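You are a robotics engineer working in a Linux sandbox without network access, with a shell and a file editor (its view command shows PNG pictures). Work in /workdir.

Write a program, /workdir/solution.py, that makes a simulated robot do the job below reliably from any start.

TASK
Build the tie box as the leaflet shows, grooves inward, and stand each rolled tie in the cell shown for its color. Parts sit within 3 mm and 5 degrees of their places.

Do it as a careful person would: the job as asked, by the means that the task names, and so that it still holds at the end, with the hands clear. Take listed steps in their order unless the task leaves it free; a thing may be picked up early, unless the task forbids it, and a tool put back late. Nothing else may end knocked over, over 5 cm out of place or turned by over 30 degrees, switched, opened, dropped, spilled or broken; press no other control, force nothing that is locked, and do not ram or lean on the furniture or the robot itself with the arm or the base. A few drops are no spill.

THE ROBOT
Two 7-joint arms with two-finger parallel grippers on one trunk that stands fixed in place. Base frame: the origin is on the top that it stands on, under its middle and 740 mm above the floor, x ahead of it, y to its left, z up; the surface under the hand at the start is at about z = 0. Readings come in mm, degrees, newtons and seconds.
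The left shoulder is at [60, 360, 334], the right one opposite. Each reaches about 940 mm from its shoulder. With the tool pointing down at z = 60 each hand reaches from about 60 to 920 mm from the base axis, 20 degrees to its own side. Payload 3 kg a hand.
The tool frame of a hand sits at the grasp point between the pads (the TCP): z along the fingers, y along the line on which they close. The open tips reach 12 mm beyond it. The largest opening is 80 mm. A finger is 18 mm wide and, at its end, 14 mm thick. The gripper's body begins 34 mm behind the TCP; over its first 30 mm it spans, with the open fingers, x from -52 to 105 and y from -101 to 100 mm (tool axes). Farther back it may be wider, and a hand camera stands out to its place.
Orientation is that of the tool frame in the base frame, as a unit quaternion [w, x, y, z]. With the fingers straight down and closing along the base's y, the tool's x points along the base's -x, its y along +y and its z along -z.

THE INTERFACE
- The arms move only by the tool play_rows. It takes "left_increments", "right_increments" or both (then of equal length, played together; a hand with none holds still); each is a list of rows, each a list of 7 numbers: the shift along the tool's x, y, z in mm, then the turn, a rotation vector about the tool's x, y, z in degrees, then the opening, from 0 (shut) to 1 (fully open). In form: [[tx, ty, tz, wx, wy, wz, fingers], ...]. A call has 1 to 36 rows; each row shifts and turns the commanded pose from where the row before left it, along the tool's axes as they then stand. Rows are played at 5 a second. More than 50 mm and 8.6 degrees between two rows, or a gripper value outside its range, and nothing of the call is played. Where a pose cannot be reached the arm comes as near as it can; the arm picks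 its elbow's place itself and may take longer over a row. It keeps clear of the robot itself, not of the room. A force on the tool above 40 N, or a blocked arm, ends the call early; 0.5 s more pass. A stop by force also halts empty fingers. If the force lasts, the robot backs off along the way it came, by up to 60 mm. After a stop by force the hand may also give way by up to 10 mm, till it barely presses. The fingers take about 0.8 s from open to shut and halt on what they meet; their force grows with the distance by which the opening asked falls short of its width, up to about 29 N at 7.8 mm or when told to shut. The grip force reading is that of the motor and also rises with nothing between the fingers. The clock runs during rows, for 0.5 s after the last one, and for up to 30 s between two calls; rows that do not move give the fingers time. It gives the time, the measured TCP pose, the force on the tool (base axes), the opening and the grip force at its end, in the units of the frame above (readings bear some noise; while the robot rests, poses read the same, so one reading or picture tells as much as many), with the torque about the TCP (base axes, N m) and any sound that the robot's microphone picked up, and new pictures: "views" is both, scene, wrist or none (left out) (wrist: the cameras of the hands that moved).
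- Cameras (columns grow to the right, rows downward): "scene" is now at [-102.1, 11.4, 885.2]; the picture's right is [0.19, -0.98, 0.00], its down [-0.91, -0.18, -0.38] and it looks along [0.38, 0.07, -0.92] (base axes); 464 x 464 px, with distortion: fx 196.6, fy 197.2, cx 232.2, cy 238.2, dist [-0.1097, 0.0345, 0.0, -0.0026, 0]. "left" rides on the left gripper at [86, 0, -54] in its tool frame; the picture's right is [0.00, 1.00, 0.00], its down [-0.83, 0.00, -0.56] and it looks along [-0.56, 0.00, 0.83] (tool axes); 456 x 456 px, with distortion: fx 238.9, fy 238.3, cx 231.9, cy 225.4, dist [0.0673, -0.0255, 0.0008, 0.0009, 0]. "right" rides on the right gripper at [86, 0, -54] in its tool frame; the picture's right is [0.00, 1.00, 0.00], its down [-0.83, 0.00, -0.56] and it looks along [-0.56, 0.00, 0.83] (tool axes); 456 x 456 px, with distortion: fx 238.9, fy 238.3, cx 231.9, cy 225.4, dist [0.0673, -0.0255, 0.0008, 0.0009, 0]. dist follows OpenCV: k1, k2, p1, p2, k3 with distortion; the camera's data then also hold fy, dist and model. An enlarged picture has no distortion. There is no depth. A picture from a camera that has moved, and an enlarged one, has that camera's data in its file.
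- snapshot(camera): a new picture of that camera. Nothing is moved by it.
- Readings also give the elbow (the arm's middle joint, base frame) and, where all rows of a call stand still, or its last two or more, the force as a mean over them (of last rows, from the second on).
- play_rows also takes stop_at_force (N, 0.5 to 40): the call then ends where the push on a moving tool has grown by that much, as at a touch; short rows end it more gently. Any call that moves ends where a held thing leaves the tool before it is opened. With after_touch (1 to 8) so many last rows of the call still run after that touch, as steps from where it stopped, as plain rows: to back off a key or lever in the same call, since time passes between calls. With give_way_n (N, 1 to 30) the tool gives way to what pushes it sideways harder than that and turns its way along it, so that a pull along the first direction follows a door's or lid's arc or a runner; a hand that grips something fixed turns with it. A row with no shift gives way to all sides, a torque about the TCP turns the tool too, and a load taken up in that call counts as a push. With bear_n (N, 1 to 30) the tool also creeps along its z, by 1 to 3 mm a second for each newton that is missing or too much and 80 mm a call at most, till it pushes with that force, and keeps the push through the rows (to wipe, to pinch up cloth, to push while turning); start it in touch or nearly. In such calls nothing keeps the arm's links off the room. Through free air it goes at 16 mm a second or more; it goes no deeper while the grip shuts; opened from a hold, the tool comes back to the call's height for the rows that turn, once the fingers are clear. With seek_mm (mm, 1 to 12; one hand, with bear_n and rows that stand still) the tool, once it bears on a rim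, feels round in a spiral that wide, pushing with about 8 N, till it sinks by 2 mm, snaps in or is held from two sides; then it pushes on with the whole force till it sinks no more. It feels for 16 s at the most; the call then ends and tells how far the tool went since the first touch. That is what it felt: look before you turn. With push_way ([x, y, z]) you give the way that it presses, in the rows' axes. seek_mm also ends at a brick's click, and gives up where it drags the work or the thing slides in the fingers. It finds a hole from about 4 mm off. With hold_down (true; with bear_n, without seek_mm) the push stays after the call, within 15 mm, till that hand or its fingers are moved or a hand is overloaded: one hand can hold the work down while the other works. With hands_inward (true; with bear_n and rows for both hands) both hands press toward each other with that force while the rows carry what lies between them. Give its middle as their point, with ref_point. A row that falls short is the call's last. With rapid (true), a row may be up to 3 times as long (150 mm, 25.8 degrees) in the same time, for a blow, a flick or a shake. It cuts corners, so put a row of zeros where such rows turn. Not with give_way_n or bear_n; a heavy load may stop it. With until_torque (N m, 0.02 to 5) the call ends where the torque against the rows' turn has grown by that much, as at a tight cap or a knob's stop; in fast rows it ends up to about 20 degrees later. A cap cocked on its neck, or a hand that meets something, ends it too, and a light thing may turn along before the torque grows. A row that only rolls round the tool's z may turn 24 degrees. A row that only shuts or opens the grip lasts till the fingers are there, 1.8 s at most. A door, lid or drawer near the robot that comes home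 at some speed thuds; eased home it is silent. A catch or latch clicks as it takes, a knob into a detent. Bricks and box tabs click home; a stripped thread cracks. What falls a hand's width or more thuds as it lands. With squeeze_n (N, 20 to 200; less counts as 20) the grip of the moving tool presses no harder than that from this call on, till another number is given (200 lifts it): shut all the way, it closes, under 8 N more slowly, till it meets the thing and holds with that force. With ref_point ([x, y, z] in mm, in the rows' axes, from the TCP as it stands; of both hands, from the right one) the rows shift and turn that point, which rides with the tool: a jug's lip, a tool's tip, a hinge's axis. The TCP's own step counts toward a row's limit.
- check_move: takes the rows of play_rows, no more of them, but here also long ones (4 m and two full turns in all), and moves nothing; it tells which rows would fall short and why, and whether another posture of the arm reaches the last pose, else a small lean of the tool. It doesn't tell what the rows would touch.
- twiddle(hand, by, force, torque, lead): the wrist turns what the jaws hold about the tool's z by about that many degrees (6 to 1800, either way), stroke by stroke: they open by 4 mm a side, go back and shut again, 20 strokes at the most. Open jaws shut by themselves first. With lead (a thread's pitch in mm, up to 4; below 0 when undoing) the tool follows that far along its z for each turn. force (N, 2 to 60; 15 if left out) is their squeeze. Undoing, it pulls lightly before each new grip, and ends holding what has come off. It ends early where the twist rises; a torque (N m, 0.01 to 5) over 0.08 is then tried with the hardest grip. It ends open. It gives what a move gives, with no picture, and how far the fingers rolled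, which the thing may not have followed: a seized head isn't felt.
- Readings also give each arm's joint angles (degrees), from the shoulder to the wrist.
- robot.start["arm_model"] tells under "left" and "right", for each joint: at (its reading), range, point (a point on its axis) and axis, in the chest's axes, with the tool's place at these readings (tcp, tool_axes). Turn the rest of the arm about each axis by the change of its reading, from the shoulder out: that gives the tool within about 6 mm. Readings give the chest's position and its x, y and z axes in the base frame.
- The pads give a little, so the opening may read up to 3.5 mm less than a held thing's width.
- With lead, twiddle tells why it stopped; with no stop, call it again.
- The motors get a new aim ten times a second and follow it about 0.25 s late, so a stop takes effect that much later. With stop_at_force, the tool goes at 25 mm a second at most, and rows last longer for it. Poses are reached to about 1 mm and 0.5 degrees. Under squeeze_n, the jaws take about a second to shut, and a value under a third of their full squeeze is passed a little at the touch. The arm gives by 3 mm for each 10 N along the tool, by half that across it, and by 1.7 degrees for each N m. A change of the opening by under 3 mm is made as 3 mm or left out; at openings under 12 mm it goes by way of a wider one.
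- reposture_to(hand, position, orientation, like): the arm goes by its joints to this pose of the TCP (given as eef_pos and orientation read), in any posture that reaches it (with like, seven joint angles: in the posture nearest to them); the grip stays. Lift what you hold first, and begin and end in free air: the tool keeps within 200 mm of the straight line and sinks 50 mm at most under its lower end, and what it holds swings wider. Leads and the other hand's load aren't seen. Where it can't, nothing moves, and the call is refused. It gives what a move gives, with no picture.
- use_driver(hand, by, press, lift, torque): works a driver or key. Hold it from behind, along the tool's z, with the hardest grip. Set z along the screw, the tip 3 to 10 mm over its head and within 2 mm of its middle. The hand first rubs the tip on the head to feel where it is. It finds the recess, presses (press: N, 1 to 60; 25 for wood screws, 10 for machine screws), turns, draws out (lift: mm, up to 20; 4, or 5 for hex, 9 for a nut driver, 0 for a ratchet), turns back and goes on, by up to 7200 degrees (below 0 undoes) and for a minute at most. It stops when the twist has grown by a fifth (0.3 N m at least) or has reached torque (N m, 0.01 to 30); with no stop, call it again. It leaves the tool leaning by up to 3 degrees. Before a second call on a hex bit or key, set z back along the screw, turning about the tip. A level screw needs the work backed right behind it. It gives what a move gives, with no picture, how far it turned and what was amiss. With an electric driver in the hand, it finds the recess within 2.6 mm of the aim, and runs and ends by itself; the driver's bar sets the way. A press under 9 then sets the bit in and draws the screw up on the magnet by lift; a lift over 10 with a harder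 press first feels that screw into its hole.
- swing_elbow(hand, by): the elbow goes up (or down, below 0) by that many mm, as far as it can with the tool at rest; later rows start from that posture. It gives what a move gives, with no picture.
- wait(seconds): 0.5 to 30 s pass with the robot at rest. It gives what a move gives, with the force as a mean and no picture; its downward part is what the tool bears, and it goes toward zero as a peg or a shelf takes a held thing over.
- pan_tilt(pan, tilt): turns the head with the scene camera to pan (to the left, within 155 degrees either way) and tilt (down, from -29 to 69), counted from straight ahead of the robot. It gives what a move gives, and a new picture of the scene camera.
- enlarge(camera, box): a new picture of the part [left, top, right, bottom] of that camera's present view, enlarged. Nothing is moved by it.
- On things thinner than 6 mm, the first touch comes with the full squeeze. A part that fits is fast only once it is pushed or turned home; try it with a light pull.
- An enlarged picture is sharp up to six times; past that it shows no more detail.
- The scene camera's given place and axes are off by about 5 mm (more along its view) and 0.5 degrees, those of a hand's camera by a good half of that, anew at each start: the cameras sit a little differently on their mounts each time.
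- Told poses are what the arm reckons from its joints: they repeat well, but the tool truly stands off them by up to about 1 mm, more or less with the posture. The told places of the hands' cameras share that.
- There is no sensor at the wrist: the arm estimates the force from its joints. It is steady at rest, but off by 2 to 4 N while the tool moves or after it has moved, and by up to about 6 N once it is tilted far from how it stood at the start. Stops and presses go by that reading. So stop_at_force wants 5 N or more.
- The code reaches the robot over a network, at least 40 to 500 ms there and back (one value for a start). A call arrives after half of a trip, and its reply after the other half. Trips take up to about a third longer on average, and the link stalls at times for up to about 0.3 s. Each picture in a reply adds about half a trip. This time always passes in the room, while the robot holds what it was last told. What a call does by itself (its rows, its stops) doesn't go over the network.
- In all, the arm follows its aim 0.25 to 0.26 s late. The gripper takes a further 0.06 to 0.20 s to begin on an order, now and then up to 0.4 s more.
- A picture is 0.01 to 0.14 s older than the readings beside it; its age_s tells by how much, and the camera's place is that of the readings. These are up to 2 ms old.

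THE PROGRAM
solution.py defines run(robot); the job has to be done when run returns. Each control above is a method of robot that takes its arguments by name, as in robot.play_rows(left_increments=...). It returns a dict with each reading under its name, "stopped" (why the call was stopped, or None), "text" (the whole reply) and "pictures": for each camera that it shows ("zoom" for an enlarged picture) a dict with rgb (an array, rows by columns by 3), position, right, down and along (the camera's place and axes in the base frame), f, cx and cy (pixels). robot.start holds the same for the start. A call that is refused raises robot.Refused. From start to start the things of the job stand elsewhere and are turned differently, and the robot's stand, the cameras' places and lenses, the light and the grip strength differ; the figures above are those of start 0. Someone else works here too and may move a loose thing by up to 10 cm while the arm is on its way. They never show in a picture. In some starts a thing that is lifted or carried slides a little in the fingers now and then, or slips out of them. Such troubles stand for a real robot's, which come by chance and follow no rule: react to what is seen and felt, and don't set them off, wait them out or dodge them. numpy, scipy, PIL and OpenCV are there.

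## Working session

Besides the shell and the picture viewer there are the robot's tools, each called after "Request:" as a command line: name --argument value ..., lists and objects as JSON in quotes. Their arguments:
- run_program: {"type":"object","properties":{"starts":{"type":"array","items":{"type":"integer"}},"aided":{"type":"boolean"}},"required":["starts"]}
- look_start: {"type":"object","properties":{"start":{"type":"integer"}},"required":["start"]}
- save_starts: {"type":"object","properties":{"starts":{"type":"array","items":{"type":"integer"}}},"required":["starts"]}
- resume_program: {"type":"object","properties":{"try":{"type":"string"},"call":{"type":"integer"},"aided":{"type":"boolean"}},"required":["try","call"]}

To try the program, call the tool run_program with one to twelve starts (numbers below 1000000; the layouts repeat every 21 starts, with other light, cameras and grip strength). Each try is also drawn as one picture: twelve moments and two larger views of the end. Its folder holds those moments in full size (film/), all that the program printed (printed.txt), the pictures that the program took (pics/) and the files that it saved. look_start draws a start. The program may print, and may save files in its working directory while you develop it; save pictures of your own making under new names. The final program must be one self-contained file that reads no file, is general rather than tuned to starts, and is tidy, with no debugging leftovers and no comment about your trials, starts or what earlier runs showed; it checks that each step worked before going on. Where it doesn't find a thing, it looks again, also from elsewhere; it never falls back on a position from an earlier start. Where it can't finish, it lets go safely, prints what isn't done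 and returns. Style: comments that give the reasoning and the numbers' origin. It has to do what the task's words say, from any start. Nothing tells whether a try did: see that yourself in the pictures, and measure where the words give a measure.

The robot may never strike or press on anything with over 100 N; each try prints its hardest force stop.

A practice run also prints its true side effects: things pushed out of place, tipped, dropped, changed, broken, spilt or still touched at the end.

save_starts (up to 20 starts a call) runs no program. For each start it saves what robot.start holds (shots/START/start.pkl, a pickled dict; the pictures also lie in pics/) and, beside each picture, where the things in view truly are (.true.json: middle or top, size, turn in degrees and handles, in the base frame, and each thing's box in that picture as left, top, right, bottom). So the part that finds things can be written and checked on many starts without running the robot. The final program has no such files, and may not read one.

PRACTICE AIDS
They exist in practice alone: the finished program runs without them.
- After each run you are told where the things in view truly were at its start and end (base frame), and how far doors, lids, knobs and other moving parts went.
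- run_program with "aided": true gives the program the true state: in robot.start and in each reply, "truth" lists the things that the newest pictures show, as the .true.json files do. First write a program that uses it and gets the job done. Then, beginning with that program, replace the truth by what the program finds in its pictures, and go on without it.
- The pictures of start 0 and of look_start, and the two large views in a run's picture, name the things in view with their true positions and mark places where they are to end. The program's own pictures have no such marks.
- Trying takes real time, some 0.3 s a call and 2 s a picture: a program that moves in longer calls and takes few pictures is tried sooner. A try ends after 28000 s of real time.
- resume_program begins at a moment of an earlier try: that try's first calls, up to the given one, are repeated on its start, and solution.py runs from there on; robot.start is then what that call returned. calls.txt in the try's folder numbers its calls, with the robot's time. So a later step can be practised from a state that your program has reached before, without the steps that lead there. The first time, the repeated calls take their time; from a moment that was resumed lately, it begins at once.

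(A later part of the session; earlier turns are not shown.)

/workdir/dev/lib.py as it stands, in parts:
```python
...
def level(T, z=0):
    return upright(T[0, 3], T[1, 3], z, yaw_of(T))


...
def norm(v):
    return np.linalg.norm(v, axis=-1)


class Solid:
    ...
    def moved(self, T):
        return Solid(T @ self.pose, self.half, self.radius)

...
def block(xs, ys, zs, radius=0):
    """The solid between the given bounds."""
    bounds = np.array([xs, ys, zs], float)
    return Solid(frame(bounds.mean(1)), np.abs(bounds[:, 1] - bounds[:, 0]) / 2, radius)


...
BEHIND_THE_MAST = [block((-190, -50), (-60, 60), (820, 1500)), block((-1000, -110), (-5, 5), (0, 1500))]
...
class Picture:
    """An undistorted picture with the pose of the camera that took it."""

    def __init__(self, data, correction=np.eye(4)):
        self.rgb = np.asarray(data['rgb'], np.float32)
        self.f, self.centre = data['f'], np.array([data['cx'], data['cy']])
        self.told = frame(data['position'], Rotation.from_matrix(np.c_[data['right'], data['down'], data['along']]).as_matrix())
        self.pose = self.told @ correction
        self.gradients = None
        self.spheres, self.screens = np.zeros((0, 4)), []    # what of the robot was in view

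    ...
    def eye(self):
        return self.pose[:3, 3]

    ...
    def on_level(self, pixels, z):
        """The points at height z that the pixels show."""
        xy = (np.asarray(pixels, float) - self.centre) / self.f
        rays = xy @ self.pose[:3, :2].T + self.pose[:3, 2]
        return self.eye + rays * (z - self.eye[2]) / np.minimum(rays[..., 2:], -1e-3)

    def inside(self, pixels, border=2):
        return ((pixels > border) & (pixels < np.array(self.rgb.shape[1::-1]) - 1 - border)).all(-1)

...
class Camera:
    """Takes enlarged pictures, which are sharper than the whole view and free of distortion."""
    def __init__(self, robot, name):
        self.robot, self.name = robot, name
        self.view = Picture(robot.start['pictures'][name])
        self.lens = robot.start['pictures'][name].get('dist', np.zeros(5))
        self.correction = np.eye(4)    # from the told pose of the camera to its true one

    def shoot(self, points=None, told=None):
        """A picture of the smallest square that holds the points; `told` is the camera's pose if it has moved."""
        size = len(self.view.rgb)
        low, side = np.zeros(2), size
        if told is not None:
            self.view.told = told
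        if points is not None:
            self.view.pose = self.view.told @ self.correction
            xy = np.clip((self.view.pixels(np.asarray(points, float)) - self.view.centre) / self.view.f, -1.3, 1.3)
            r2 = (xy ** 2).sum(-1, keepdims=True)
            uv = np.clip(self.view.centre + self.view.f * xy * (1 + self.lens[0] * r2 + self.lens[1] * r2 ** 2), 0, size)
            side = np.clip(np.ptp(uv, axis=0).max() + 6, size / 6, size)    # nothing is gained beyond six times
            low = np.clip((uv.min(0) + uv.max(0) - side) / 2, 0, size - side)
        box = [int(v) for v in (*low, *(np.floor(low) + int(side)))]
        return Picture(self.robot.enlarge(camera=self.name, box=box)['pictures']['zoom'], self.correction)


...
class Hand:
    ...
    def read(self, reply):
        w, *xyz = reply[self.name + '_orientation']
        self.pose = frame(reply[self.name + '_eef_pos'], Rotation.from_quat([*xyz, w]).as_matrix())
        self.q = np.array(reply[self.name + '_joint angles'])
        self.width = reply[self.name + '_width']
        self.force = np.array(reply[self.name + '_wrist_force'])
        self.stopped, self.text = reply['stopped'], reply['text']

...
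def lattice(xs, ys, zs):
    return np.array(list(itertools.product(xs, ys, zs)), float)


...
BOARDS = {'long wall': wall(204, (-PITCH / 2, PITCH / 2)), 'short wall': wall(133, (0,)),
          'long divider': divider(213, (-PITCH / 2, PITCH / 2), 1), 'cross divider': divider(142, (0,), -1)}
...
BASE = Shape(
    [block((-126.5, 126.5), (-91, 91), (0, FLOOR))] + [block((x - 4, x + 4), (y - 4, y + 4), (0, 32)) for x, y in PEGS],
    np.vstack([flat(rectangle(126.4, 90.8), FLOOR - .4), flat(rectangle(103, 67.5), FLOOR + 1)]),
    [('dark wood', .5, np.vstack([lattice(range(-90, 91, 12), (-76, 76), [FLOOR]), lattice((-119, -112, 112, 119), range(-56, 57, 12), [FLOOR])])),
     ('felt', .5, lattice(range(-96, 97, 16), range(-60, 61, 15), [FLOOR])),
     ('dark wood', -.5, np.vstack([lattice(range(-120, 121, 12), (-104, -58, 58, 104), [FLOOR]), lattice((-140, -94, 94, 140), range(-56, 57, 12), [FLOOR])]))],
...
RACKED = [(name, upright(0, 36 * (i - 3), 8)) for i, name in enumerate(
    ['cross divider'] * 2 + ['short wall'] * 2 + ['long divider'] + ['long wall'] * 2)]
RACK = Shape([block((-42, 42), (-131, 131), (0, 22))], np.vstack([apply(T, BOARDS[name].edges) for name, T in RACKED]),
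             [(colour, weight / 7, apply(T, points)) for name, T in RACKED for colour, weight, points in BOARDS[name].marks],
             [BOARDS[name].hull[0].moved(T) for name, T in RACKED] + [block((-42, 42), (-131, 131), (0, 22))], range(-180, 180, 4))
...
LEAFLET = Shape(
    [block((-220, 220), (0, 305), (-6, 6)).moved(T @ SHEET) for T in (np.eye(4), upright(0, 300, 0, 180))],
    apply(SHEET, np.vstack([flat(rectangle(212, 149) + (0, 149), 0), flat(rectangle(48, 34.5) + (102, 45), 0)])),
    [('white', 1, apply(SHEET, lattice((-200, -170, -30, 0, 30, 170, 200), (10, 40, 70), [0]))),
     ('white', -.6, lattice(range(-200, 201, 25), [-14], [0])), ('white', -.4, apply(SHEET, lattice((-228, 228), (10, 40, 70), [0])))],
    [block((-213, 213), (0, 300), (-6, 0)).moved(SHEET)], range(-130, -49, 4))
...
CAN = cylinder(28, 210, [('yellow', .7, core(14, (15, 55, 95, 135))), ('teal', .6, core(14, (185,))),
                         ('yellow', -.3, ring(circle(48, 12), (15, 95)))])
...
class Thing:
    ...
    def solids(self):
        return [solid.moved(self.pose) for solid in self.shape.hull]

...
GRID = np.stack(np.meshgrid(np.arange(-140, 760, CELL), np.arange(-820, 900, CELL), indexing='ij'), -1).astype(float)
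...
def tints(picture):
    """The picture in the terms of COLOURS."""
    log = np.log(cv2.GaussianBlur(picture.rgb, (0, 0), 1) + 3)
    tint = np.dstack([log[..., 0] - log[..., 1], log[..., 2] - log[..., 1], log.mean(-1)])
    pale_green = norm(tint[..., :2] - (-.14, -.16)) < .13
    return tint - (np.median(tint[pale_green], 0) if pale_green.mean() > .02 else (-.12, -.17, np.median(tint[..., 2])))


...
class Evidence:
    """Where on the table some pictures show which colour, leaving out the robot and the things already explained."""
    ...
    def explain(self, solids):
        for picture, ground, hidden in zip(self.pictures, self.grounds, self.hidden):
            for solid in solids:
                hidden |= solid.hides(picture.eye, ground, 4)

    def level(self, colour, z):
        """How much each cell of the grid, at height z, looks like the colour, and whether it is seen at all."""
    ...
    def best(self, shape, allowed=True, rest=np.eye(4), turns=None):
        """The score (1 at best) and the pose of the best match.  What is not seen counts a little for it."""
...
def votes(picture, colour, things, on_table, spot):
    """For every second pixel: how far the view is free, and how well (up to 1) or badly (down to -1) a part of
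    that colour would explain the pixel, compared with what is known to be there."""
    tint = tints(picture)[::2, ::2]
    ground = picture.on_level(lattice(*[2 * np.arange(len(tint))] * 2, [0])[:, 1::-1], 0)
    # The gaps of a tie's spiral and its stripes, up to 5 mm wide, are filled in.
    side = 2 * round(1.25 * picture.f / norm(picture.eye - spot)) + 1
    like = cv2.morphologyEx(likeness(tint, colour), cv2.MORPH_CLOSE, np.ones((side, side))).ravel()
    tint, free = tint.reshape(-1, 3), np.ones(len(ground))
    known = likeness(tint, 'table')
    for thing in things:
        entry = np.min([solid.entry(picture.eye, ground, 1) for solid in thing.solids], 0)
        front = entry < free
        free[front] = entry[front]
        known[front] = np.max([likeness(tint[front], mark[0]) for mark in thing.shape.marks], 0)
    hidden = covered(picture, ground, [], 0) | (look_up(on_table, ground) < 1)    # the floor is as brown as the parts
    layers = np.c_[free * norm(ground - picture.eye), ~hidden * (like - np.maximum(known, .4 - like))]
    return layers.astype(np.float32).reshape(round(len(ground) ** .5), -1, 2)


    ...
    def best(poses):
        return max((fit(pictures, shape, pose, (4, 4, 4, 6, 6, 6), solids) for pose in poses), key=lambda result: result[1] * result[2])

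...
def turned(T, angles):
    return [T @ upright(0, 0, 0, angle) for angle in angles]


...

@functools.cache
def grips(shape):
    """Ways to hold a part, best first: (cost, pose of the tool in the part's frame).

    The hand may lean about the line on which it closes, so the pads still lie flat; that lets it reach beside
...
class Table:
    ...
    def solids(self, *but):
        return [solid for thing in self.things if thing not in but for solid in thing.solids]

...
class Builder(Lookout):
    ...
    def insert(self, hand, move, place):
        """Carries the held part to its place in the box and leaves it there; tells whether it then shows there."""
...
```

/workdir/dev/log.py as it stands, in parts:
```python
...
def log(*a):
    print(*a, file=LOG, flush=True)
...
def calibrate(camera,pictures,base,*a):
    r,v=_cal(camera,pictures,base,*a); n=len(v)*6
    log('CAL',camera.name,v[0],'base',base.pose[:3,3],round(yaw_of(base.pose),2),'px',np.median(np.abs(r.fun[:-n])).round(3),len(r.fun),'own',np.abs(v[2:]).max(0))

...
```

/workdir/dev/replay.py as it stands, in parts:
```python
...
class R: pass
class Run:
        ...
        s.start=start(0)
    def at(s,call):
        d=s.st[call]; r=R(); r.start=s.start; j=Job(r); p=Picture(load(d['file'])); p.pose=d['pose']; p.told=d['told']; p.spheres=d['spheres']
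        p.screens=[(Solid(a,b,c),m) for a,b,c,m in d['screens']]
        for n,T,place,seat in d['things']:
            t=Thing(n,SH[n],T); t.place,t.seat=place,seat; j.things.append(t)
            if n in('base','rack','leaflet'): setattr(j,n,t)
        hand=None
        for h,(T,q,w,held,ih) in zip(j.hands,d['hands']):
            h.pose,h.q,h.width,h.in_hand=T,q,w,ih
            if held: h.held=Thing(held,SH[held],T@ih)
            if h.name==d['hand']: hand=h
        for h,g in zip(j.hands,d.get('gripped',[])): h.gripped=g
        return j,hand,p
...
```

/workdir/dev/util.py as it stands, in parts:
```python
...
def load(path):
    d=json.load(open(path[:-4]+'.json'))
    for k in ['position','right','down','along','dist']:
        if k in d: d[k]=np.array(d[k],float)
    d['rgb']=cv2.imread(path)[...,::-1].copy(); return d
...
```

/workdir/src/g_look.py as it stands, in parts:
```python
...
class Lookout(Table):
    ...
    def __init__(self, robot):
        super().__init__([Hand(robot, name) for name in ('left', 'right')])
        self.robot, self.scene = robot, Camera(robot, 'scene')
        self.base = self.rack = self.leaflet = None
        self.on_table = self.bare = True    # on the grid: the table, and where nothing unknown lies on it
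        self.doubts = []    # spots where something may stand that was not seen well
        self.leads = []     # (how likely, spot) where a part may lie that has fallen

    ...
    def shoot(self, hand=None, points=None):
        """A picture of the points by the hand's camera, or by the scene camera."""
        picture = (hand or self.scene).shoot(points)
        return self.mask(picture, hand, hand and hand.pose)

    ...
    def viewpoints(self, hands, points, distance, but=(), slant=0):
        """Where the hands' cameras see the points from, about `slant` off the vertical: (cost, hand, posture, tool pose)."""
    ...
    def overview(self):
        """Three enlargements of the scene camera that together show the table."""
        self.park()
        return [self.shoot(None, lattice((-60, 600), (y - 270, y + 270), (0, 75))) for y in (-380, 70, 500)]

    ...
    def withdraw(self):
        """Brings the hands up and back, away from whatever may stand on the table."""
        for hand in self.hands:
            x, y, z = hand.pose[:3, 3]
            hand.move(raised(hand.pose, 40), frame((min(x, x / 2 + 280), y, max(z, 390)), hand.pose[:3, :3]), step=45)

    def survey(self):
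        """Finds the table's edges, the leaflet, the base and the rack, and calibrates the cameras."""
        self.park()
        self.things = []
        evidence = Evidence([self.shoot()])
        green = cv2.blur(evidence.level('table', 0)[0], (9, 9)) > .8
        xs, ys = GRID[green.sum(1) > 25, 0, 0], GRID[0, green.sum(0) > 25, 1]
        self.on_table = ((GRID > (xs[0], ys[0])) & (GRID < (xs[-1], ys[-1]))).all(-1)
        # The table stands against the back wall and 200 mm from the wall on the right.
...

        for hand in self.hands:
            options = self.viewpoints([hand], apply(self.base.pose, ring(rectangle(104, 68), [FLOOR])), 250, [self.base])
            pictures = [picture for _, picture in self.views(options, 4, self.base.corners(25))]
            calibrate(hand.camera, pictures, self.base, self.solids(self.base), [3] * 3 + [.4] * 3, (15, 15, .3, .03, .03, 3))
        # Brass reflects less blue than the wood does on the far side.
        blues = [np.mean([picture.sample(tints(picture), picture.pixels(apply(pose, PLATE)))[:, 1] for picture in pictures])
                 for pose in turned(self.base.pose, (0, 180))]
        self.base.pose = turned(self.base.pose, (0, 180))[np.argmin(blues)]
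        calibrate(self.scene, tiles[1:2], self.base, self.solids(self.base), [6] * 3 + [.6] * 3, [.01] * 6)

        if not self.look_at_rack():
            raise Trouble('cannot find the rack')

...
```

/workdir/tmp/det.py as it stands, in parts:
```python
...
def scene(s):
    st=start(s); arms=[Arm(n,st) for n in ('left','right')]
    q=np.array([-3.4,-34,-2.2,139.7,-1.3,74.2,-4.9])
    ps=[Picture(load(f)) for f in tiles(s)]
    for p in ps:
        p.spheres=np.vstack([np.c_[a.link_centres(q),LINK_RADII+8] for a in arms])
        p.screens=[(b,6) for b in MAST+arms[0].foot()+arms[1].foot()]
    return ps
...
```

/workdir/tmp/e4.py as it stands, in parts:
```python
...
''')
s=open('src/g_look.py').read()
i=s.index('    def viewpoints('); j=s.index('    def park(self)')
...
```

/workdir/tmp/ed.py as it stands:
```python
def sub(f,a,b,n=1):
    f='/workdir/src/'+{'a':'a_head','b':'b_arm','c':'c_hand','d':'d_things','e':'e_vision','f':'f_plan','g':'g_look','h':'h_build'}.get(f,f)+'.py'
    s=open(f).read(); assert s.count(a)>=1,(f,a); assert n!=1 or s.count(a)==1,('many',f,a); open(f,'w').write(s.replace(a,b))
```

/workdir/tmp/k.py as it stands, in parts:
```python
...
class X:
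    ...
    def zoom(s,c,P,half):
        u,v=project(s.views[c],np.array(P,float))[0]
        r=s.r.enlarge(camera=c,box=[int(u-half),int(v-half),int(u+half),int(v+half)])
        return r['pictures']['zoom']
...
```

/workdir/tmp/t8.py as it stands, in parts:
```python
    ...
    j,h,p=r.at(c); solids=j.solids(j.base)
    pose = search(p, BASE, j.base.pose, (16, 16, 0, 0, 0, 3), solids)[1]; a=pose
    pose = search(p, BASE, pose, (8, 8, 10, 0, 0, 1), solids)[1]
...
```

View /workdir/tmp/m.png

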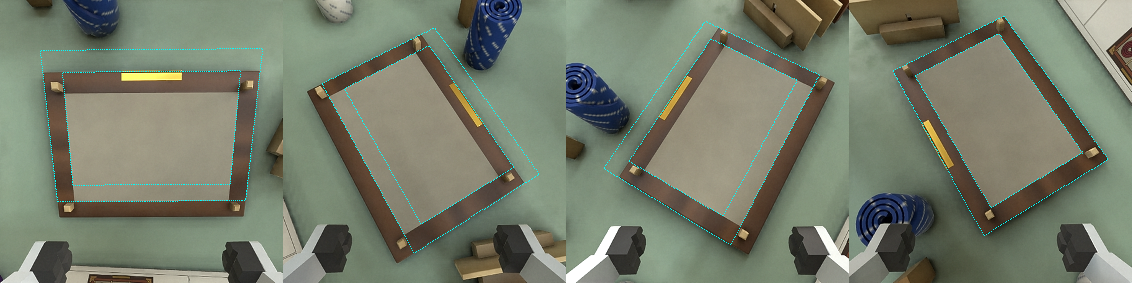

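```bash
cd /workdir && python - <<'E'
import sys; sys.path.insert(0,'tmp')
from ed import *
sub('c',"""    def __init__(self, data, correction=np.eye(4)):
        self.rgb = np.asarray(data['rgb'], np.float32)
""","""    def __init__(self, data, correction=np.eye(4), green=None):
        self.rgb, self.green = np.asarray(data['rgb'], np.float32), green
""")
sub('c',"""    def inside(self, pixels""","""    def ground(self, step):
        \"\"\"The points of the table's plane that every step-th pixel shows.\"\"\"
        return self.on_level(lattice(*[np.arange(0, len(self.rgb), step)] * 2, [0])[:, 1::-1], 0)

    def colours(self):
        \"\"\"log(red / green), log(blue / green) and log(brightness) for each pixel.\"\"\"
        logs = np.log(cv2.GaussianBlur(self.rgb, (0, 0), 1) + 3)
        return np.dstack([logs[..., 0] - logs[..., 1], logs[..., 2] - logs[..., 1], logs.mean(-1)])

    def inside(self, pixels""")
sub('c',"""        self.correction = np.eye(4)    # from the told pose of the camera to its true one
""","""        self.correction = np.eye(4)    # from the told pose of the camera to its true one
        # How this camera shows the table's pale green: the commonest colour like it on the middle of the table.
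        colours = self.view.colours()[::4, ::4, :2].reshape(-1, 2)[(np.abs(self.view.ground(4)[:, :2] - (300, 80)) < (330, 480)).all(1)]
        choices = lattice(np.arange(-.3, -.03, .02), np.arange(-.3, -.05, .02), [0])[:, :2]
        self.green = max(choices, key=lambda choice: np.maximum(.05 - norm(colours - choice), 0).sum())
""")
sub('c',"['pictures']['zoom'], self.correction)","['pictures']['zoom'], self.correction, self.green)")
sub('e',"""    log = np.log(cv2.GaussianBlur(picture.rgb, (0, 0), 1) + 3)
    tint = np.dstack([log[..., 0] - log[..., 1], log[..., 2] - log[..., 1], log.mean(-1)])
    pale_green = norm(tint[..., :2] - (-.14, -.16)) < .13
    return tint - (np.median(tint[pale_green], 0) if pale_green.mean() > .02 else (-.12, -.17, np.median(tint[..., 2])))
""","""    colours = picture.colours()
    table = norm(colours[..., :2] - picture.green) < .07
    return colours - (np.median(colours[table], 0) if table.mean() > .02 else (*picture.green, np.median(colours[..., 2])))
""")
sub('e',"""    ground = picture.on_level(lattice(*[2 * np.arange(len(tint))] * 2, [0])[:, 1::-1], 0)
""","")
sub('e',"    tint = tints(picture)[::2, ::2]\n","    tint, ground = tints(picture)[::2, ::2], picture.ground(2)\n")
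sub('e',"(16, 16, 0, 0, 0, 3), solids)[1]","(34, 34, 0, 0, 0, 5), solids)[1]")
s=open('src/g_look.py').read()
a=s.index("    def survey(self"); b=s.index("        for hand in self.hands:\n            options = self.viewpoints([hand]")
s=s[:a]+'''    def map_table(self, whole, tiles):
        """Finds the table's edges, the can, the leaflet, the base and the rack in the scene camera's pictures."""
        self.things, evidence = [], Evidence([whole])
        green = cv2.blur(evidence.level('table', 0)[0], (9, 9)) > .8
        xs, ys = GRID[green.sum(1) > 25, 0, 0], GRID[0, green.sum(0) > 25, 1]
        # The table is 820 mm deep and 1400 mm wide.  It stands against the back wall and 200 mm from the wall on the right.
        back, right = min(xs[-1], xs[0] + 810), max(ys[0], ys[-1] - 1400)
        self.on_table = ((GRID > (xs[0], right)) & (GRID < (back, ys[-1]))).all(-1)
        self.room = [block((back, 2000), (-2000, 2000), (-100, 1500)), block((-900, 2000), (-2000, right - 170), (-100, 1500))] + BEHIND_THE_MAST
        log('table', xs[0], xs[-1], ys[0], ys[-1])  #D
        score, pose = evidence.best(CAN, self.on_table)
        if score > .55:
            self.things.append(Thing('spray can', CAN, pose))
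        evidence = Evidence(tiles)
        for name, shape in ('leaflet', LEAFLET), ('base', BASE), ('rack', RACK):
            score, pose = evidence.best(shape, self.on_table)
            self.things.append(Thing(name, shape, pose))
            evidence.explain([solid.moved(pose) for solid in shape.blocks])
        self.leaflet, self.base, self.rack = self.things[-3:]
        self.things += [Thing(name, BOARDS[name], self.rack.pose @ T) for name, T in RACKED]

    def survey(self):
        """Finds what stands on the table, apart from the ties and posts, and calibrates the cameras on the base."""
        tiles, whole = self.overview(), self.shoot()
        self.map_table(whole, tiles)
'''+s[b:]
open('src/g_look.py','w').write(s)
sub('g',"""        self.base.pose = turned(self.base.pose, (0, 180))[np.argmin(blues)]
        calibrate(self.scene, tiles[1:2], self.base, self.solids(self.base), [6] * 3 + [.6] * 3, [.01] * 6)

""","""        measured = turned(self.base.pose, (0, 180))[np.argmin(blues)]
        calibrate(self.scene, tiles[1:2], self.base, self.solids(self.base), [6] * 3 + [.6] * 3, [.01] * 6)
        for picture in tiles + [whole]:
            picture.pose = picture.told @ self.scene.correction
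        self.map_table(whole, tiles)
        self.base.pose = measured
""")
s=open('dev/replay.py').read()
s=s.replace("p=Picture(load(d['file'])); p.pose","p=Picture(load(d['file']),green=s.green(d['hand'] or 'scene')); p.pose")
s=s.replace("    def at(s,call):","""    @functools.cache
    def green(s,name):
        r=R(); r.start={'pictures':{name:load(glob.glob(s.dir+f'/pics/000_{name}.png')[0])}}; return Camera(r,name).green
    def at(s,call):""")
open('dev/replay.py','w').write(s)
E
./build.sh dev/log.py dev/main.py; ls runs/030_start28/pics | head -4; cat > tmp/t5.py <<'E'
import sys; sys.path.insert(0,'dev')
from replay import *
seen=set()
for d in sorted(glob.glob('runs/0[0-3]*_start*'))[::-1]:
    s=int(d.split('start')[1])
    if s in seen or not glob.glob(d+'/pics/000_scene.png'): continue
    try:
        fs=sorted(glob.glob(d+'/pics/*zoom.png'),key=lambda f:int(f.split('/')[-1].split('_')[0])); p=Picture(load(fs[0]))
    except Exception as e: continue
    if p.f>260 or p.eye[2]<700: continue
    seen.add(s); r=Run.__new__(Run); r.dir=d; p.green=r.green('scene')
    ev=Evidence([p]); lv=ev.level('table',0)[0]; green=cv2.blur(lv,(9,9))>.8
    xs, ys = GRID[green.sum(1) > 25, 0, 0], GRID[0, green.sum(0) > 25, 1]
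    print(f'{s} {xs[0]:.0f} d{xs[-1]-xs[0]:.0f} w{ys[-1]-ys[0]:.0f}',*['%.0f,%.0f'%tuple(-100*r.green(n)) for n in('scene','left','right')],end=';  ')
E
OMP_NUM_THREADS=1 python tmp/t5.py
```

```text
000_left.json
000_left.png
000_right.json
000_right.png
40 -76 d812 w1372 14,14 14,12 16,12;  39 -72 d828 w1376 14,16 12,16 14,14;  38 -96 d800 w1368 10,16 14,14 12,18;  37 -120 d796 w1328 16,14 12,16 16,16;  30 -72 d816 w1388 6,20 14,16 10,20;  28 -140 d820 w1328 18,14 14,16 16,16;  25 -68 d824 w1384 8,18 10,16 10,18;  23 -84 d784 w1360 14,16 10,16 12,16;  35 -140 d824 w1384 8,20 4,22 8,22;  32 -72 d808 w1376 12,18 18,10 16,14;  29 -76 d808 w1388 22,14 16,20 12,20;  22 -84 d812 w1376 16,10 18,10 16,14;  34 -76 d796 w1368 14,16 14,18 12,20;  31 -76 d808 w1376 12,26 6,22 4,26;  27 -76 d832 w1372 10,18 18,12 12,16;  26 -88 d796 w1376 18,12 14,12 14,12;  5 -72 d812 w1384 12,14 10,12 8,14;  3 -72 d800 w1376 12,20 14,16 10,20;  10 -72 d808 w1372 10,18 12,16 10,20;  0 -76 d832 w1404 14,18 12,18 16,14;  36 -72 d800 w1376 10,14 10,14 8,16;  33 -76 d812 w1388 14,16 12,16 8,18;  24 -80 d800 w1380 14,14 10,16 8,18;  21 -72 d804 w1380 18,10 14,12 24,8;  9 -84 d808 w1376 8,20 10,14 14,16;  7 -124 d804 w1320 10,20 8,20 10,18;  4 -72 d792 w1364 16,16 8,18 10,20;  2 -72 d812 w1380 12,20 12,16 10,24;  17 -96 d816 w1384 12,16 12,14 14,12;  16 -140 d820 w1328 8,18 12,16 14,16;  
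```

```bash
cd /workdir && ls && wc -l src/*.py && cat src/i_job.py
```

```text
build.sh
dev
pics
runs
shots
solution.py
src
start0
tmp
   120 src/a_head.py
   352 src/b_arm.py
   199 src/c_hand.py
   175 src/d_things.py
   378 src/e_vision.py
   176 src/f_plan.py
   348 src/g_look.py
   370 src/h_build.py
   392 src/i_job.py
  2510 total


# ---------------------------------------------------------------------------------------------- making room

STANDING = [np.eye(3)]


def lying(shape):
    """The quarter turns that lay a part on its side."""
    return [rot(axis, angle) for axis in ((0,) if shape.long else (0, 1)) for angle in (90, -90)]


class Mover(Builder):
    """Moves things on the table: out of the hands' way, or back on their feet."""

    def free_poses(self, shape, turns):
        """Poses on the bare table after one of these turns, at six spots with room, in easy reach of both arms if that can be."""
        spots, yaws = lattice(range(200, 600, 20), range(-560, 561, 20), [15]), np.arange(0, 360, 30)
        points = spots[:, None, None] + rot(2, yaws)[:, None, :, 0] * np.linspace(-1, 1, 7)[:, None] * shape.half[0] * shape.long
        bare = CELL * cv2.distanceTransform(self.bare.astype(np.uint8), cv2.DIST_L2, 3)
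        room = np.min([solid.distance(points) for solid in self.solids() + self.kept_free] + [look_up(bare, points)], 0).min(-1)
        shoulders = np.array([norm(spots[:, :2] - hand.arm.shoulder[:2]) for hand in self.hands])
        merit = np.minimum(room.max(1), 95) - .1 * np.abs(shoulders - 470).min(0) - .03 * shoulders.max(0)
        merit[(room.max(1) < 45) | (norm(spots[:, :2]) < 230) | (shoulders.min(0) < 270)] = -np.inf
        poses = []
        for _ in range(6):
            best = merit.argmax()
            poses += [upright(*spots[best, :2], 0, yaw) @ shape.resting(R)
                      for yaw in yaws[(room[best] >= 45) & np.isfinite(merit[best])] for R in turns]
            merit[norm(spots - spots[best]) < 70] = -np.inf
        return poses

    def ways_to_rest(self, hand, shape, grip, poses, but=()):
        """Yields how the hand can leave a part at these poses: (cost, posture, tool pose above, the part's pose)."""
        space = self.space(hand, span(shape, grip) + LET_GO, but)
        for pose in poses:
            way = space.way_down(raised(pose, 3) @ grip, 60)
            if way[1] is not None:
                yield *way, pose

    def set_down(self, hand, goal=None):
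        """Stands the held part on the table, so that it can be carried on to `goal` well, or lays it where it can be stood up."""
        def cost_of_going_on(pose):
            there = Thing(thing.name, shape, pose)
            return self.plan_lift(there).cost if there.fallen else 0 if goal is None else self.plan(there, [goal])[0].cost

        thing, shape, grip = hand.held, hand.held.shape, inv(hand.gripped)
        for turns in STANDING, lying(shape):
            ways = sorted(self.ways_to_rest(hand, shape, grip, self.free_poses(shape, turns)), key=lambda way: way[0])
            if ways:
                break
        else:
            raise Trouble(f'no room to put the {thing.name} down')
        _, posture, above, pose = min(ways[:24:2], key=lambda way: way[0] + min(cost_of_going_on(way[3]), 1e3))
        log('===== set down', thing.name, hand.name, pose[:2, 3], yaw_of(pose), 'tilt %.0f' % tilt_of(pose))  #D
        self.travel(hand, posture)
        lift = (above - pose @ grip)[:3, 3]
        if not shape.round:
            self.find_load(hand, self.shoot(hand), 6) or self.find_load(hand, self.shoot(hand), 15)
        grasp = pose @ inv(hand.in_hand)
        hand.move(raised(grasp, 14), stop_at_force=12)
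        hand.move(raised(grasp, -6), step=2, stop_at_force=8)
        log('down', (hand.pose @ hand.in_hand - pose)[:3, 3], hand.force)  #D
        self.let_go(hand, frame((hand.pose - grasp)[:3, 3] * (1, 1, 0)) @ pose, lift)
        self.confirm(hand, thing)

    def plan_handover(self, giver):
        """How the other hand can take a board by its faces from one that holds it by its edges.

        Both lean toward each other.  Returns the giver's posture, the taker's grip, and its posture and pose before it closes in.
        """
        taker, shape, held = self.other(giver), giver.held.shape, inv(giver.gripped)
        along = held[0, 3] - np.copysign(HANDS_APART, held[0, 3])
        grips = turned(frame((along, 0, shape.height - 10), FINGERS_DOWN), (0, 180))
        space, options = self.space(giver, giver.width, load=load_spheres(shape, giver.gripped)), []
        for x, z, yaw, roll in itertools.product((350, 450, 550), (180, 270), range(0, 360, 30), (30, 45, 60)):
            pose = frame((x, 0, z), rot(2, yaw) @ rot(0, -roll * np.sign(held[1, 2])))
            if space.hand_gap(pose @ held) > 30:
                options += [(cost + z / 10 + abs(roll - 45) / 2, q, pose) for cost, q in space.best_postures(pose @ held, 1)]
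        best = np.inf, None
        for cost, q, pose in sorted(options, key=lambda option: option[0]):
            for grip in grips * int(cost + 30 < best[0]):
                more, *way = self.space(taker, HANDOVER_OPENING, other=giver.spheres(q)).way_down(pose @ grip, 40)
                best = min(best, (cost + more, q, grip, *way), key=lambda option: option[0])
        if best[1] is None:
            raise Trouble(f'cannot hand the {giver.held.name} over')
        log('===== hand over', giver.name, round(best[0]), best[1], best[3], best[4][:3, 3])  #D
        return best[1:]

    def hand_over(self, giver):
        """Passes a board that is held by its edges, and so cannot be stood up, to the other hand."""
        taker, thing, shape = self.other(giver), giver.held, giver.held.shape
        q, grip, posture, _ = self.plan_handover(giver)
        self.travel(giver, q)
        self.find_load(giver, self.shoot(giver), 6)
        taker.grip(HANDOVER_OPENING)
        self.go(taker, posture)
        pictures, pose = [self.shoot(hand) for hand in self.hands], giver.pose @ giver.in_hand
        pose, share, length = fit(pictures, shape, pose, (2, 2, 2, 1, 1, 3), [])
        log('  handed %.2f %d' % (share, length), difference(giver.pose @ giver.in_hand, pose))  #D
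        if share < .5 or not self.close_on(taker, pose @ grip @ frame((0, 0, -50)), pose @ grip, shape.thickness):
            raise Trouble(f'the {taker.name} hand does not get hold of the {thing.name}')
        giver.held = None
        taker.hold(thing, between_pads(shape, inv(taker.pose) @ pose), shape.thickness)
        giver.grip(giver.span + 14)
        giver.move(giver.aim @ frame((0, 0, -45)))
        return taker

    def plan_lift(self, thing, but=()):
        """The best way to take a part in order to stand it on the table, or else to lay it there."""
        shape, best = thing.shape, Move()
        space_for = functools.cache(lambda hand, width: self.space(hand, width, [thing, *but]))
        standing = functools.cache(lambda: self.free_poses(shape, STANDING))
        for (cost, grip), hand in itertools.product(sorted(grips(shape) + rescue_grips(shape), key=lambda grip: grip[0]), self.hands):
            if cost + 5 < best.cost:
                more, *way, source = best_way(space_for(hand, round(opening(shape, grip))), shape, thing.pose, grip)
                if cost + more < best.cost and not shape.long and not any(self.ways_to_rest(hand, shape, grip, standing(), [thing])):
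                    more += 150
                if cost + more < best.cost:
                    best = Move(cost + more, hand, grip, source, pick=way)
        return best

    def plan_shove(self, thing, but=(), anyhow=False):
        """How to push a part along one of its own axes, with the shut fingers: to where a hand can take it, or `anyhow`.

        Returns the hand (or None), the tool pose behind the part, the way down to it, and the shift.
        """
        shape, middle, space = thing.shape, thing.pose @ thing.shape.middle, self.space(self.hands[0], 0, [thing, *but])
        inner = lattice(*[np.linspace(2 - half, half - 2, int(half / 4) + 2) for half in shape.half])
        inner = inner[shape.hull[0].distance(apply(shape.middle, inner)) < -1.9]

        def depth(pose):    # of the part in other things
            return -space.gap(apply(pose @ shape.middle, inner), np.zeros(len(inner)), space.things + space.body)

        options = []
        for axis, sign in itertools.product(np.flatnonzero(np.abs(middle[2, :3]) < .6), (1, -1)):
            back = middle[:3, 3] - sign * shape.half[axis] * middle[:3, axis]
            ahead = upright(*back[:2], 0, np.degrees(np.arctan2(*sign * middle[1::-1, axis])))
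            # The shut fingers reach 10 mm along the tool's x and 15 mm along its y; they come down 6 mm behind the part.
            starts = [(abs(lean) + below / 2, ahead @ frame((-16 - 5 * (yaw % 180 > 0), 0, max(back[2] - 12 + below, 1.7) + 12 + abs(lean) / 12),
                                                        rot(2, yaw) @ FINGERS_DOWN @ rot(1, lean)))
                      for yaw in range(0, 360, 90) for lean in (0, -15, 15, 30) for below in (0, 8)]
            for distance in range(10, 231, 10):
                shift = ahead[:3, 0] * distance
                starts = [(cost, start) for cost, start in starts if space.hand_gap(frame(shift) @ start) > 1]
                pose = frame(shift) @ thing.pose
                if not starts or depth(pose) > max(depth(thing.pose), 0) + 1:
                    break
                if distance in (30, 60, 100, 150, 230):
                    flat = at_rest(shape, pose, np.inf)
                    lift = self.plan_lift(Thing(thing.name, shape, flat if depth(flat) < 0 else pose), [thing, *but])
                    more = 230 - distance if anyhow else lift.cost + distance / 5
                    options += [(cost + more, start, shift) for cost, start in starts]
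        hand, start, way = self.approach(sorted((option[:2] for option in options), key=lambda option: option[0]), 0, but)
        return hand, start, way, min((option for option in options if option[1] is start), key=lambda option: option[0], default=[None])[-1]

    def shove(self, thing, anyhow=False):
        """Pushes a part that no hand can take to a better place; False if that is not possible either."""
        hand, start, (posture, above), shift = self.plan_shove(thing, (), anyhow)
        log('===== shove', thing.name, hand and (hand.name, start[:3, 3], shift))  #D
        if hand is None:
            return False
        hand.grip(0)
        self.travel(hand, posture)
        hand.move(above)
        hand.trim(.5)
        if not hand.move(raised(start, -2.5), stop_at_force=8):    # a board is thin, so the tips feel for the table
            hand.move(raised(hand.pose, 1.5))
        if hand.pose[2, 3] < start[2, 3] + 4:
            before = hand.pose
            hand.move(frame(shift * (1 + 6 / norm(shift))) @ hand.aim, stop_at_force=12)
            log('  shoved', (hand.pose - before)[:3, 3], hand.force, bool(hand.stopped))  #D
            thing.pose = frame((hand.pose - before)[:3, 3]) @ thing.pose
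        hand.move(frame(-4 * shift / norm(shift)) @ hand.pose, frame((above - start)[:3, 3]) @ hand.pose)
        self.forget(thing)
        return True

    def set_aside(self, thing, goal=None):
        """Moves a part to a free spot; False if no hand can take it."""
        move = self.plan_lift(thing)
        log('===== set aside', thing.name, move.hand and (move.hand.name, round(move.cost), move.grip[:3, 3], move.grip[:3, 2]))  #D
        if move.hand and self.take(thing, move):
            by_edges = thing.shape.long and move.hand.span > thing.shape.thickness
            self.set_down(self.hand_over(move.hand) if by_edges else move.hand, goal)
        return bool(move.hand)

    def make_room(self, things, spots, possible):
        """Sets aside one of the things near the spots, if `possible(some things)` says that it helps to be rid of them."""
        nearest = sorted(things, key=lambda thing: norm(thing.spot - np.array(spots)).min())[:5]
        for count in range(1, len(nearest) + 1):
            if possible(nearest[:count]) and any(self.set_aside(thing) for thing in nearest[:count][::-1]):
                return True
        return False

    def clear_away(self, part, goal=None):
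        """Gets a part out to a free spot, or does what comes first for that."""
        others = [thing for thing in self.spare() if thing is not part]
        if not (self.set_aside(part, goal) or self.make_room(others, [part.spot], lambda but: self.plan_lift(part, but).hand)
                or self.shove(part) or self.make_room(others, [part.spot], lambda but: self.plan_shove(part, but)[0])
                or self.shove(part, anyhow=True)):
            raise Trouble(f'cannot reach the {part.name}')

    def plan_slide(self):
        """The peg and the shift that draw the base away from the arms' feet, if a peg stands too near one for the hands.

        It is pulled nearly along the diagonal through that peg, so that it trails without turning.
        """
        def crowding(pose):    # about the cost of planning a post onto the worst peg
            feet = np.array([hand.arm.shoulder[:2] for hand in self.hands] + [(0, 0)])
            return max(200 - norm(apply(pose, ring(PEGS, [0]))[:, None, :2] - feet).min(), 0) ** 2 / 50

        fixed = [thing for thing in self.things if thing is not self.base and thing not in self.loose()]
        best = crowding(self.base.pose) - 10, None, None
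        for peg, angle, distance in itertools.product(ring(PEGS, [0]), (0, -12, 12, -24, 24), (30, 42, 60, 80, 100)):
            shift = distance * rot(2, angle) @ self.base.pose[:3, :3] @ peg / norm(peg)
            cost = crowding(frame(shift) @ self.base.pose) + .2 * distance + .2 * abs(angle) + 30 * (distance > 45)
            if cost < best[0] and not self.in_the_way(shift, fixed):
                best = min(best, (cost + 15 * len(self.in_the_way(shift, self.loose())), peg, shift), key=lambda option: option[0])
        return best[1:]

    def in_the_way(self, shift, things):
        """Those of the things that the base would come near if it slid by the shift."""
        points = apply(self.base.pose, lattice(np.linspace(-127, 127, 27), np.linspace(-91, 91, 19), [10]))
        points = np.vstack([points + shift / 2, points + shift])
        return [thing for thing in things if min(solid.distance(points).min() for solid in thing.solids) < 9]

    def slide_base(self):
        """Draws the base out by a peg if the hands need more room, or clears its way; False if there is nothing to do."""
        peg, shift = self.plan_slide()
        if peg is None:
            return False
        log('===== slide', peg, shift)  #D
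        self.kept_free = [self.base.solids[0].moved(frame(share * shift)) for share in (.5, 1)]
        if self.in_the_way(shift, self.loose()):
            return any(self.set_aside(thing) for thing in self.in_the_way(shift, self.loose()))
        space = self.space(self.hands[0], 20, [self.base])
        grasps = [(lean, self.base.pose @ frame(peg + (0, 0, FLOOR + 15 + lean / 8), rot(2, yaw) @ FINGERS_DOWN @ rot(1, lean)))
                  for lean in (0, 15, 30) for yaw in range(0, 360, 90)]
        hand, grasp, (posture, above) = self.approach([(cost, grasp) for cost, grasp in grasps if space.hand_gap(frame(shift) @ grasp) > 3], 20, [self.base])
        if hand is None:
            return False
        hand.grip(20)
        self.travel(hand, posture)
        before = self.base.pose
        if not self.find_box(self.shoot(hand), 6):
            raise Trouble('lost sight of the base')
        grasp, above = (level(self.base.pose) @ inv(before) @ pose for pose in (grasp, above))
        if self.close_on(hand, above, grasp, 8):
            hand.move(frame(shift) @ grasp, stop_at_force=18)
            self.put_base(level(hand.pose @ inv(grasp) @ self.base.pose))
            hand.grip(20)
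            hand.move(frame((above - grasp)[:3, 3]) @ hand.aim)
        self.inspect()
        return True


# ---------------------------------------------------------------------------------------------- the job

class Job(Mover):
    """Works through the leaflet's steps, and tries again after a mishap."""

    def __init__(self, robot):
        super().__init__(robot)
        self.steps = list(STEPS)    # those for the ties are added once the leaflet is read
        self.goal = None            # where the part in hand is bound for

    def open_steps(self):
        """The steps that are not done yet, each with its free places."""
        def free(name, place):
            return not any(thing.name == name and norm((thing.place - place)[:3, 3]) < 1 for thing in self.seated())

        steps = [(name, [place for place in places if free(name, place)]) for name, places in self.steps]
        return [(name, places) for name, places in steps if places]

    def adopt(self):
        """Counts a part as built in if it has dropped into a place of its own, and checks it there."""
        for thing, (name, places) in itertools.product(self.spare(), self.open_steps()):
            for place in places * (thing.name == name):
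                seat, rough = inv(self.base.pose) @ thing.pose, 4 if thing.shape.round else 1
                place = most_like(thing.shape, place, seat)
                off = difference(place, seat)
                if norm(off[:3]) < 2.5 * rough and norm(off[3:]) < 8 * rough:
                    thing.place, thing.seat = place, place @ frame((*off[:2], 0))
                    log('===== adopt', name, off)  #D
                    return self.inspect()

    def fill(self, parts, places):
        """Puts one of the parts into one of the places, or makes room for that."""
        moves = [self.plan(thing, [self.base.pose @ place for place in places]) for thing in parts]
        costs = np.minimum([[move.cost for move in row] for row in moves], 1e4)
        i, j = min(zip(*linear_sum_assignment(costs)), key=lambda pair: costs[pair])
        part, move, self.goal = parts[i], moves[i][j], self.base.pose @ places[j]
        if move.hand is None:
            others = [thing for thing in self.loose() if thing is not part]
            if not self.make_room(others, [part.spot, self.goal[:2, 3]], lambda but: self.plan(part, [self.goal], but)[0].hand):
                self.clear_away(part, self.goal)    # to where another grip is possible
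            return
        log('=====', part.name, move.hand.name, round(move.cost), 'lean %.0f' % np.degrees(np.arcsin(move.grip[2, 0])), move.grip[:3, 3], places[j][:2, 3])  #D
        if self.take(part, move):
            seen = self.insert(move.hand, move, places[j])
            if not seen or part.shape.long or part.shape is POST and len(places) == 1:    # the next board goes by these measures
                self.inspect()

    def advance(self):
        """Does the next thing that the box needs; False if it needs nothing more."""
        self.search_table()
        self.adopt()
        astray = [thing for thing in self.spare() if thing.fallen or self.base.solids[0].distance(np.r_[thing.spot, 9]) < 10]
        if not astray and len(self.spare()) in (len(TIES), 0):    # the box stands, or it is full
            self.tidy()
        if self.missing() or not self.open_steps():
            return bool(self.missing())
        name, places = self.open_steps()[0]
        if astray and (astray[0].name != name or tilt_of(astray[0].pose) > (6 if astray[0].shape.round else 50)):
            self.clear_away(astray[0], self.base.pose @ places[0] if astray[0].name == name else None)
        elif astray or self.seated() or not self.slide_base():
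            self.fill(astray[:1] or [thing for thing in self.spare() if thing.name == name], places)
        return True

    def free_hands(self):
        """Brings the hands up and clear, and puts down what they hold."""
        for hand in self.hands:
            hand.settle()
            if hand.has_lost_its_part():
                log('DROPPED', hand.held.name, hand.pose[:3, 3])  #D
                self.leads.append((2, (hand.pose @ hand.in_hand @ hand.held.shape.middle)[:2, 3]))
                hand.held = None
        for hand in self.hands:
            hand.aim, lift = hand.pose, (165 if hand.held else 125) - hand.pose[2, 3]
            if not (hand.held or hand.opening):
                hand.grip(hand.width + LET_GO)
            if lift > 0:
                try:
                    hand.move(raised(hand.pose, lift), stop_at_force=15)
                except Trouble:    # no room straight up: back along the fingers
                    hand.move(hand.pose @ frame((0, 0, -min(lift, 60))), stop_at_force=15)
        for hand in self.hands:
            if hand.held:
                self.set_down(hand, self.goal)

    def persist(self, step, *repairs):
        """Does a step; if it goes wrong, does the repairs and tries again, six times in all."""
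        for attempt in range(6):
            try:
                for repair in repairs * bool(attempt):
                    repair()
                return step()
            except (Trouble, self.robot.Refused, ValueError) as trouble:
                log('TROUBLE', traceback.format_exc(-2))  #D
                print(f'{trouble}; looking again')
        raise Trouble('a step keeps failing')

    def prepare(self):
        self.persist(self.withdraw, self.free_hands)
        self.persist(self.survey, self.free_hands)
        colours = self.persist(self.read_leaflet, self.free_hands)
        self.steps += [(colour + ' tie', [cell]) for colour, cell in zip(colours, CELLS)]

    def build(self):
        counts = []
        while self.persist(self.advance, self.free_hands, self.follow_leads, self.inspect):
            counts.append(len(self.seated()))
            if len(counts) - np.argmax(counts) > 15:
                raise Trouble('no part has gone in for a long time')
        self.persist(self.park, self.free_hands)

    def stand_down(self):
        """Leaves the hands empty and clear.  A part that has no free spot is lowered where it is, not dropped."""
        try:
            self.free_hands()
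        except Trouble:
            for hand in self.hands:
                if hand.held:
                    hand.move(raised(hand.pose, -hand.pose[2, 3]), stop_at_force=8)
                    self.let_go(hand, hand.pose @ hand.in_hand, (0, 0, 80))
        self.park()


def run(robot):
    job = Job(robot)
    try:
        job.prepare()
        job.build()
        print('The box is built and each tie stands in its cell.')
    except Exception as trouble:    # whatever it is, the hands must not be left holding or touching anything
        log(traceback.format_exc())  #D
        undone = [f'{len(places)} x {name}' for name, places in job.open_steps()] + ['the ties'] * (len(job.steps) == len(STEPS))
        print(f'Giving up: {trouble}.  Not done: {", ".join(undone) or "the last check"}.')
        try:
            job.stand_down()
        except (Trouble, robot.Refused) as trouble:
            print(f'The arms stay where they are: {trouble}.')
```

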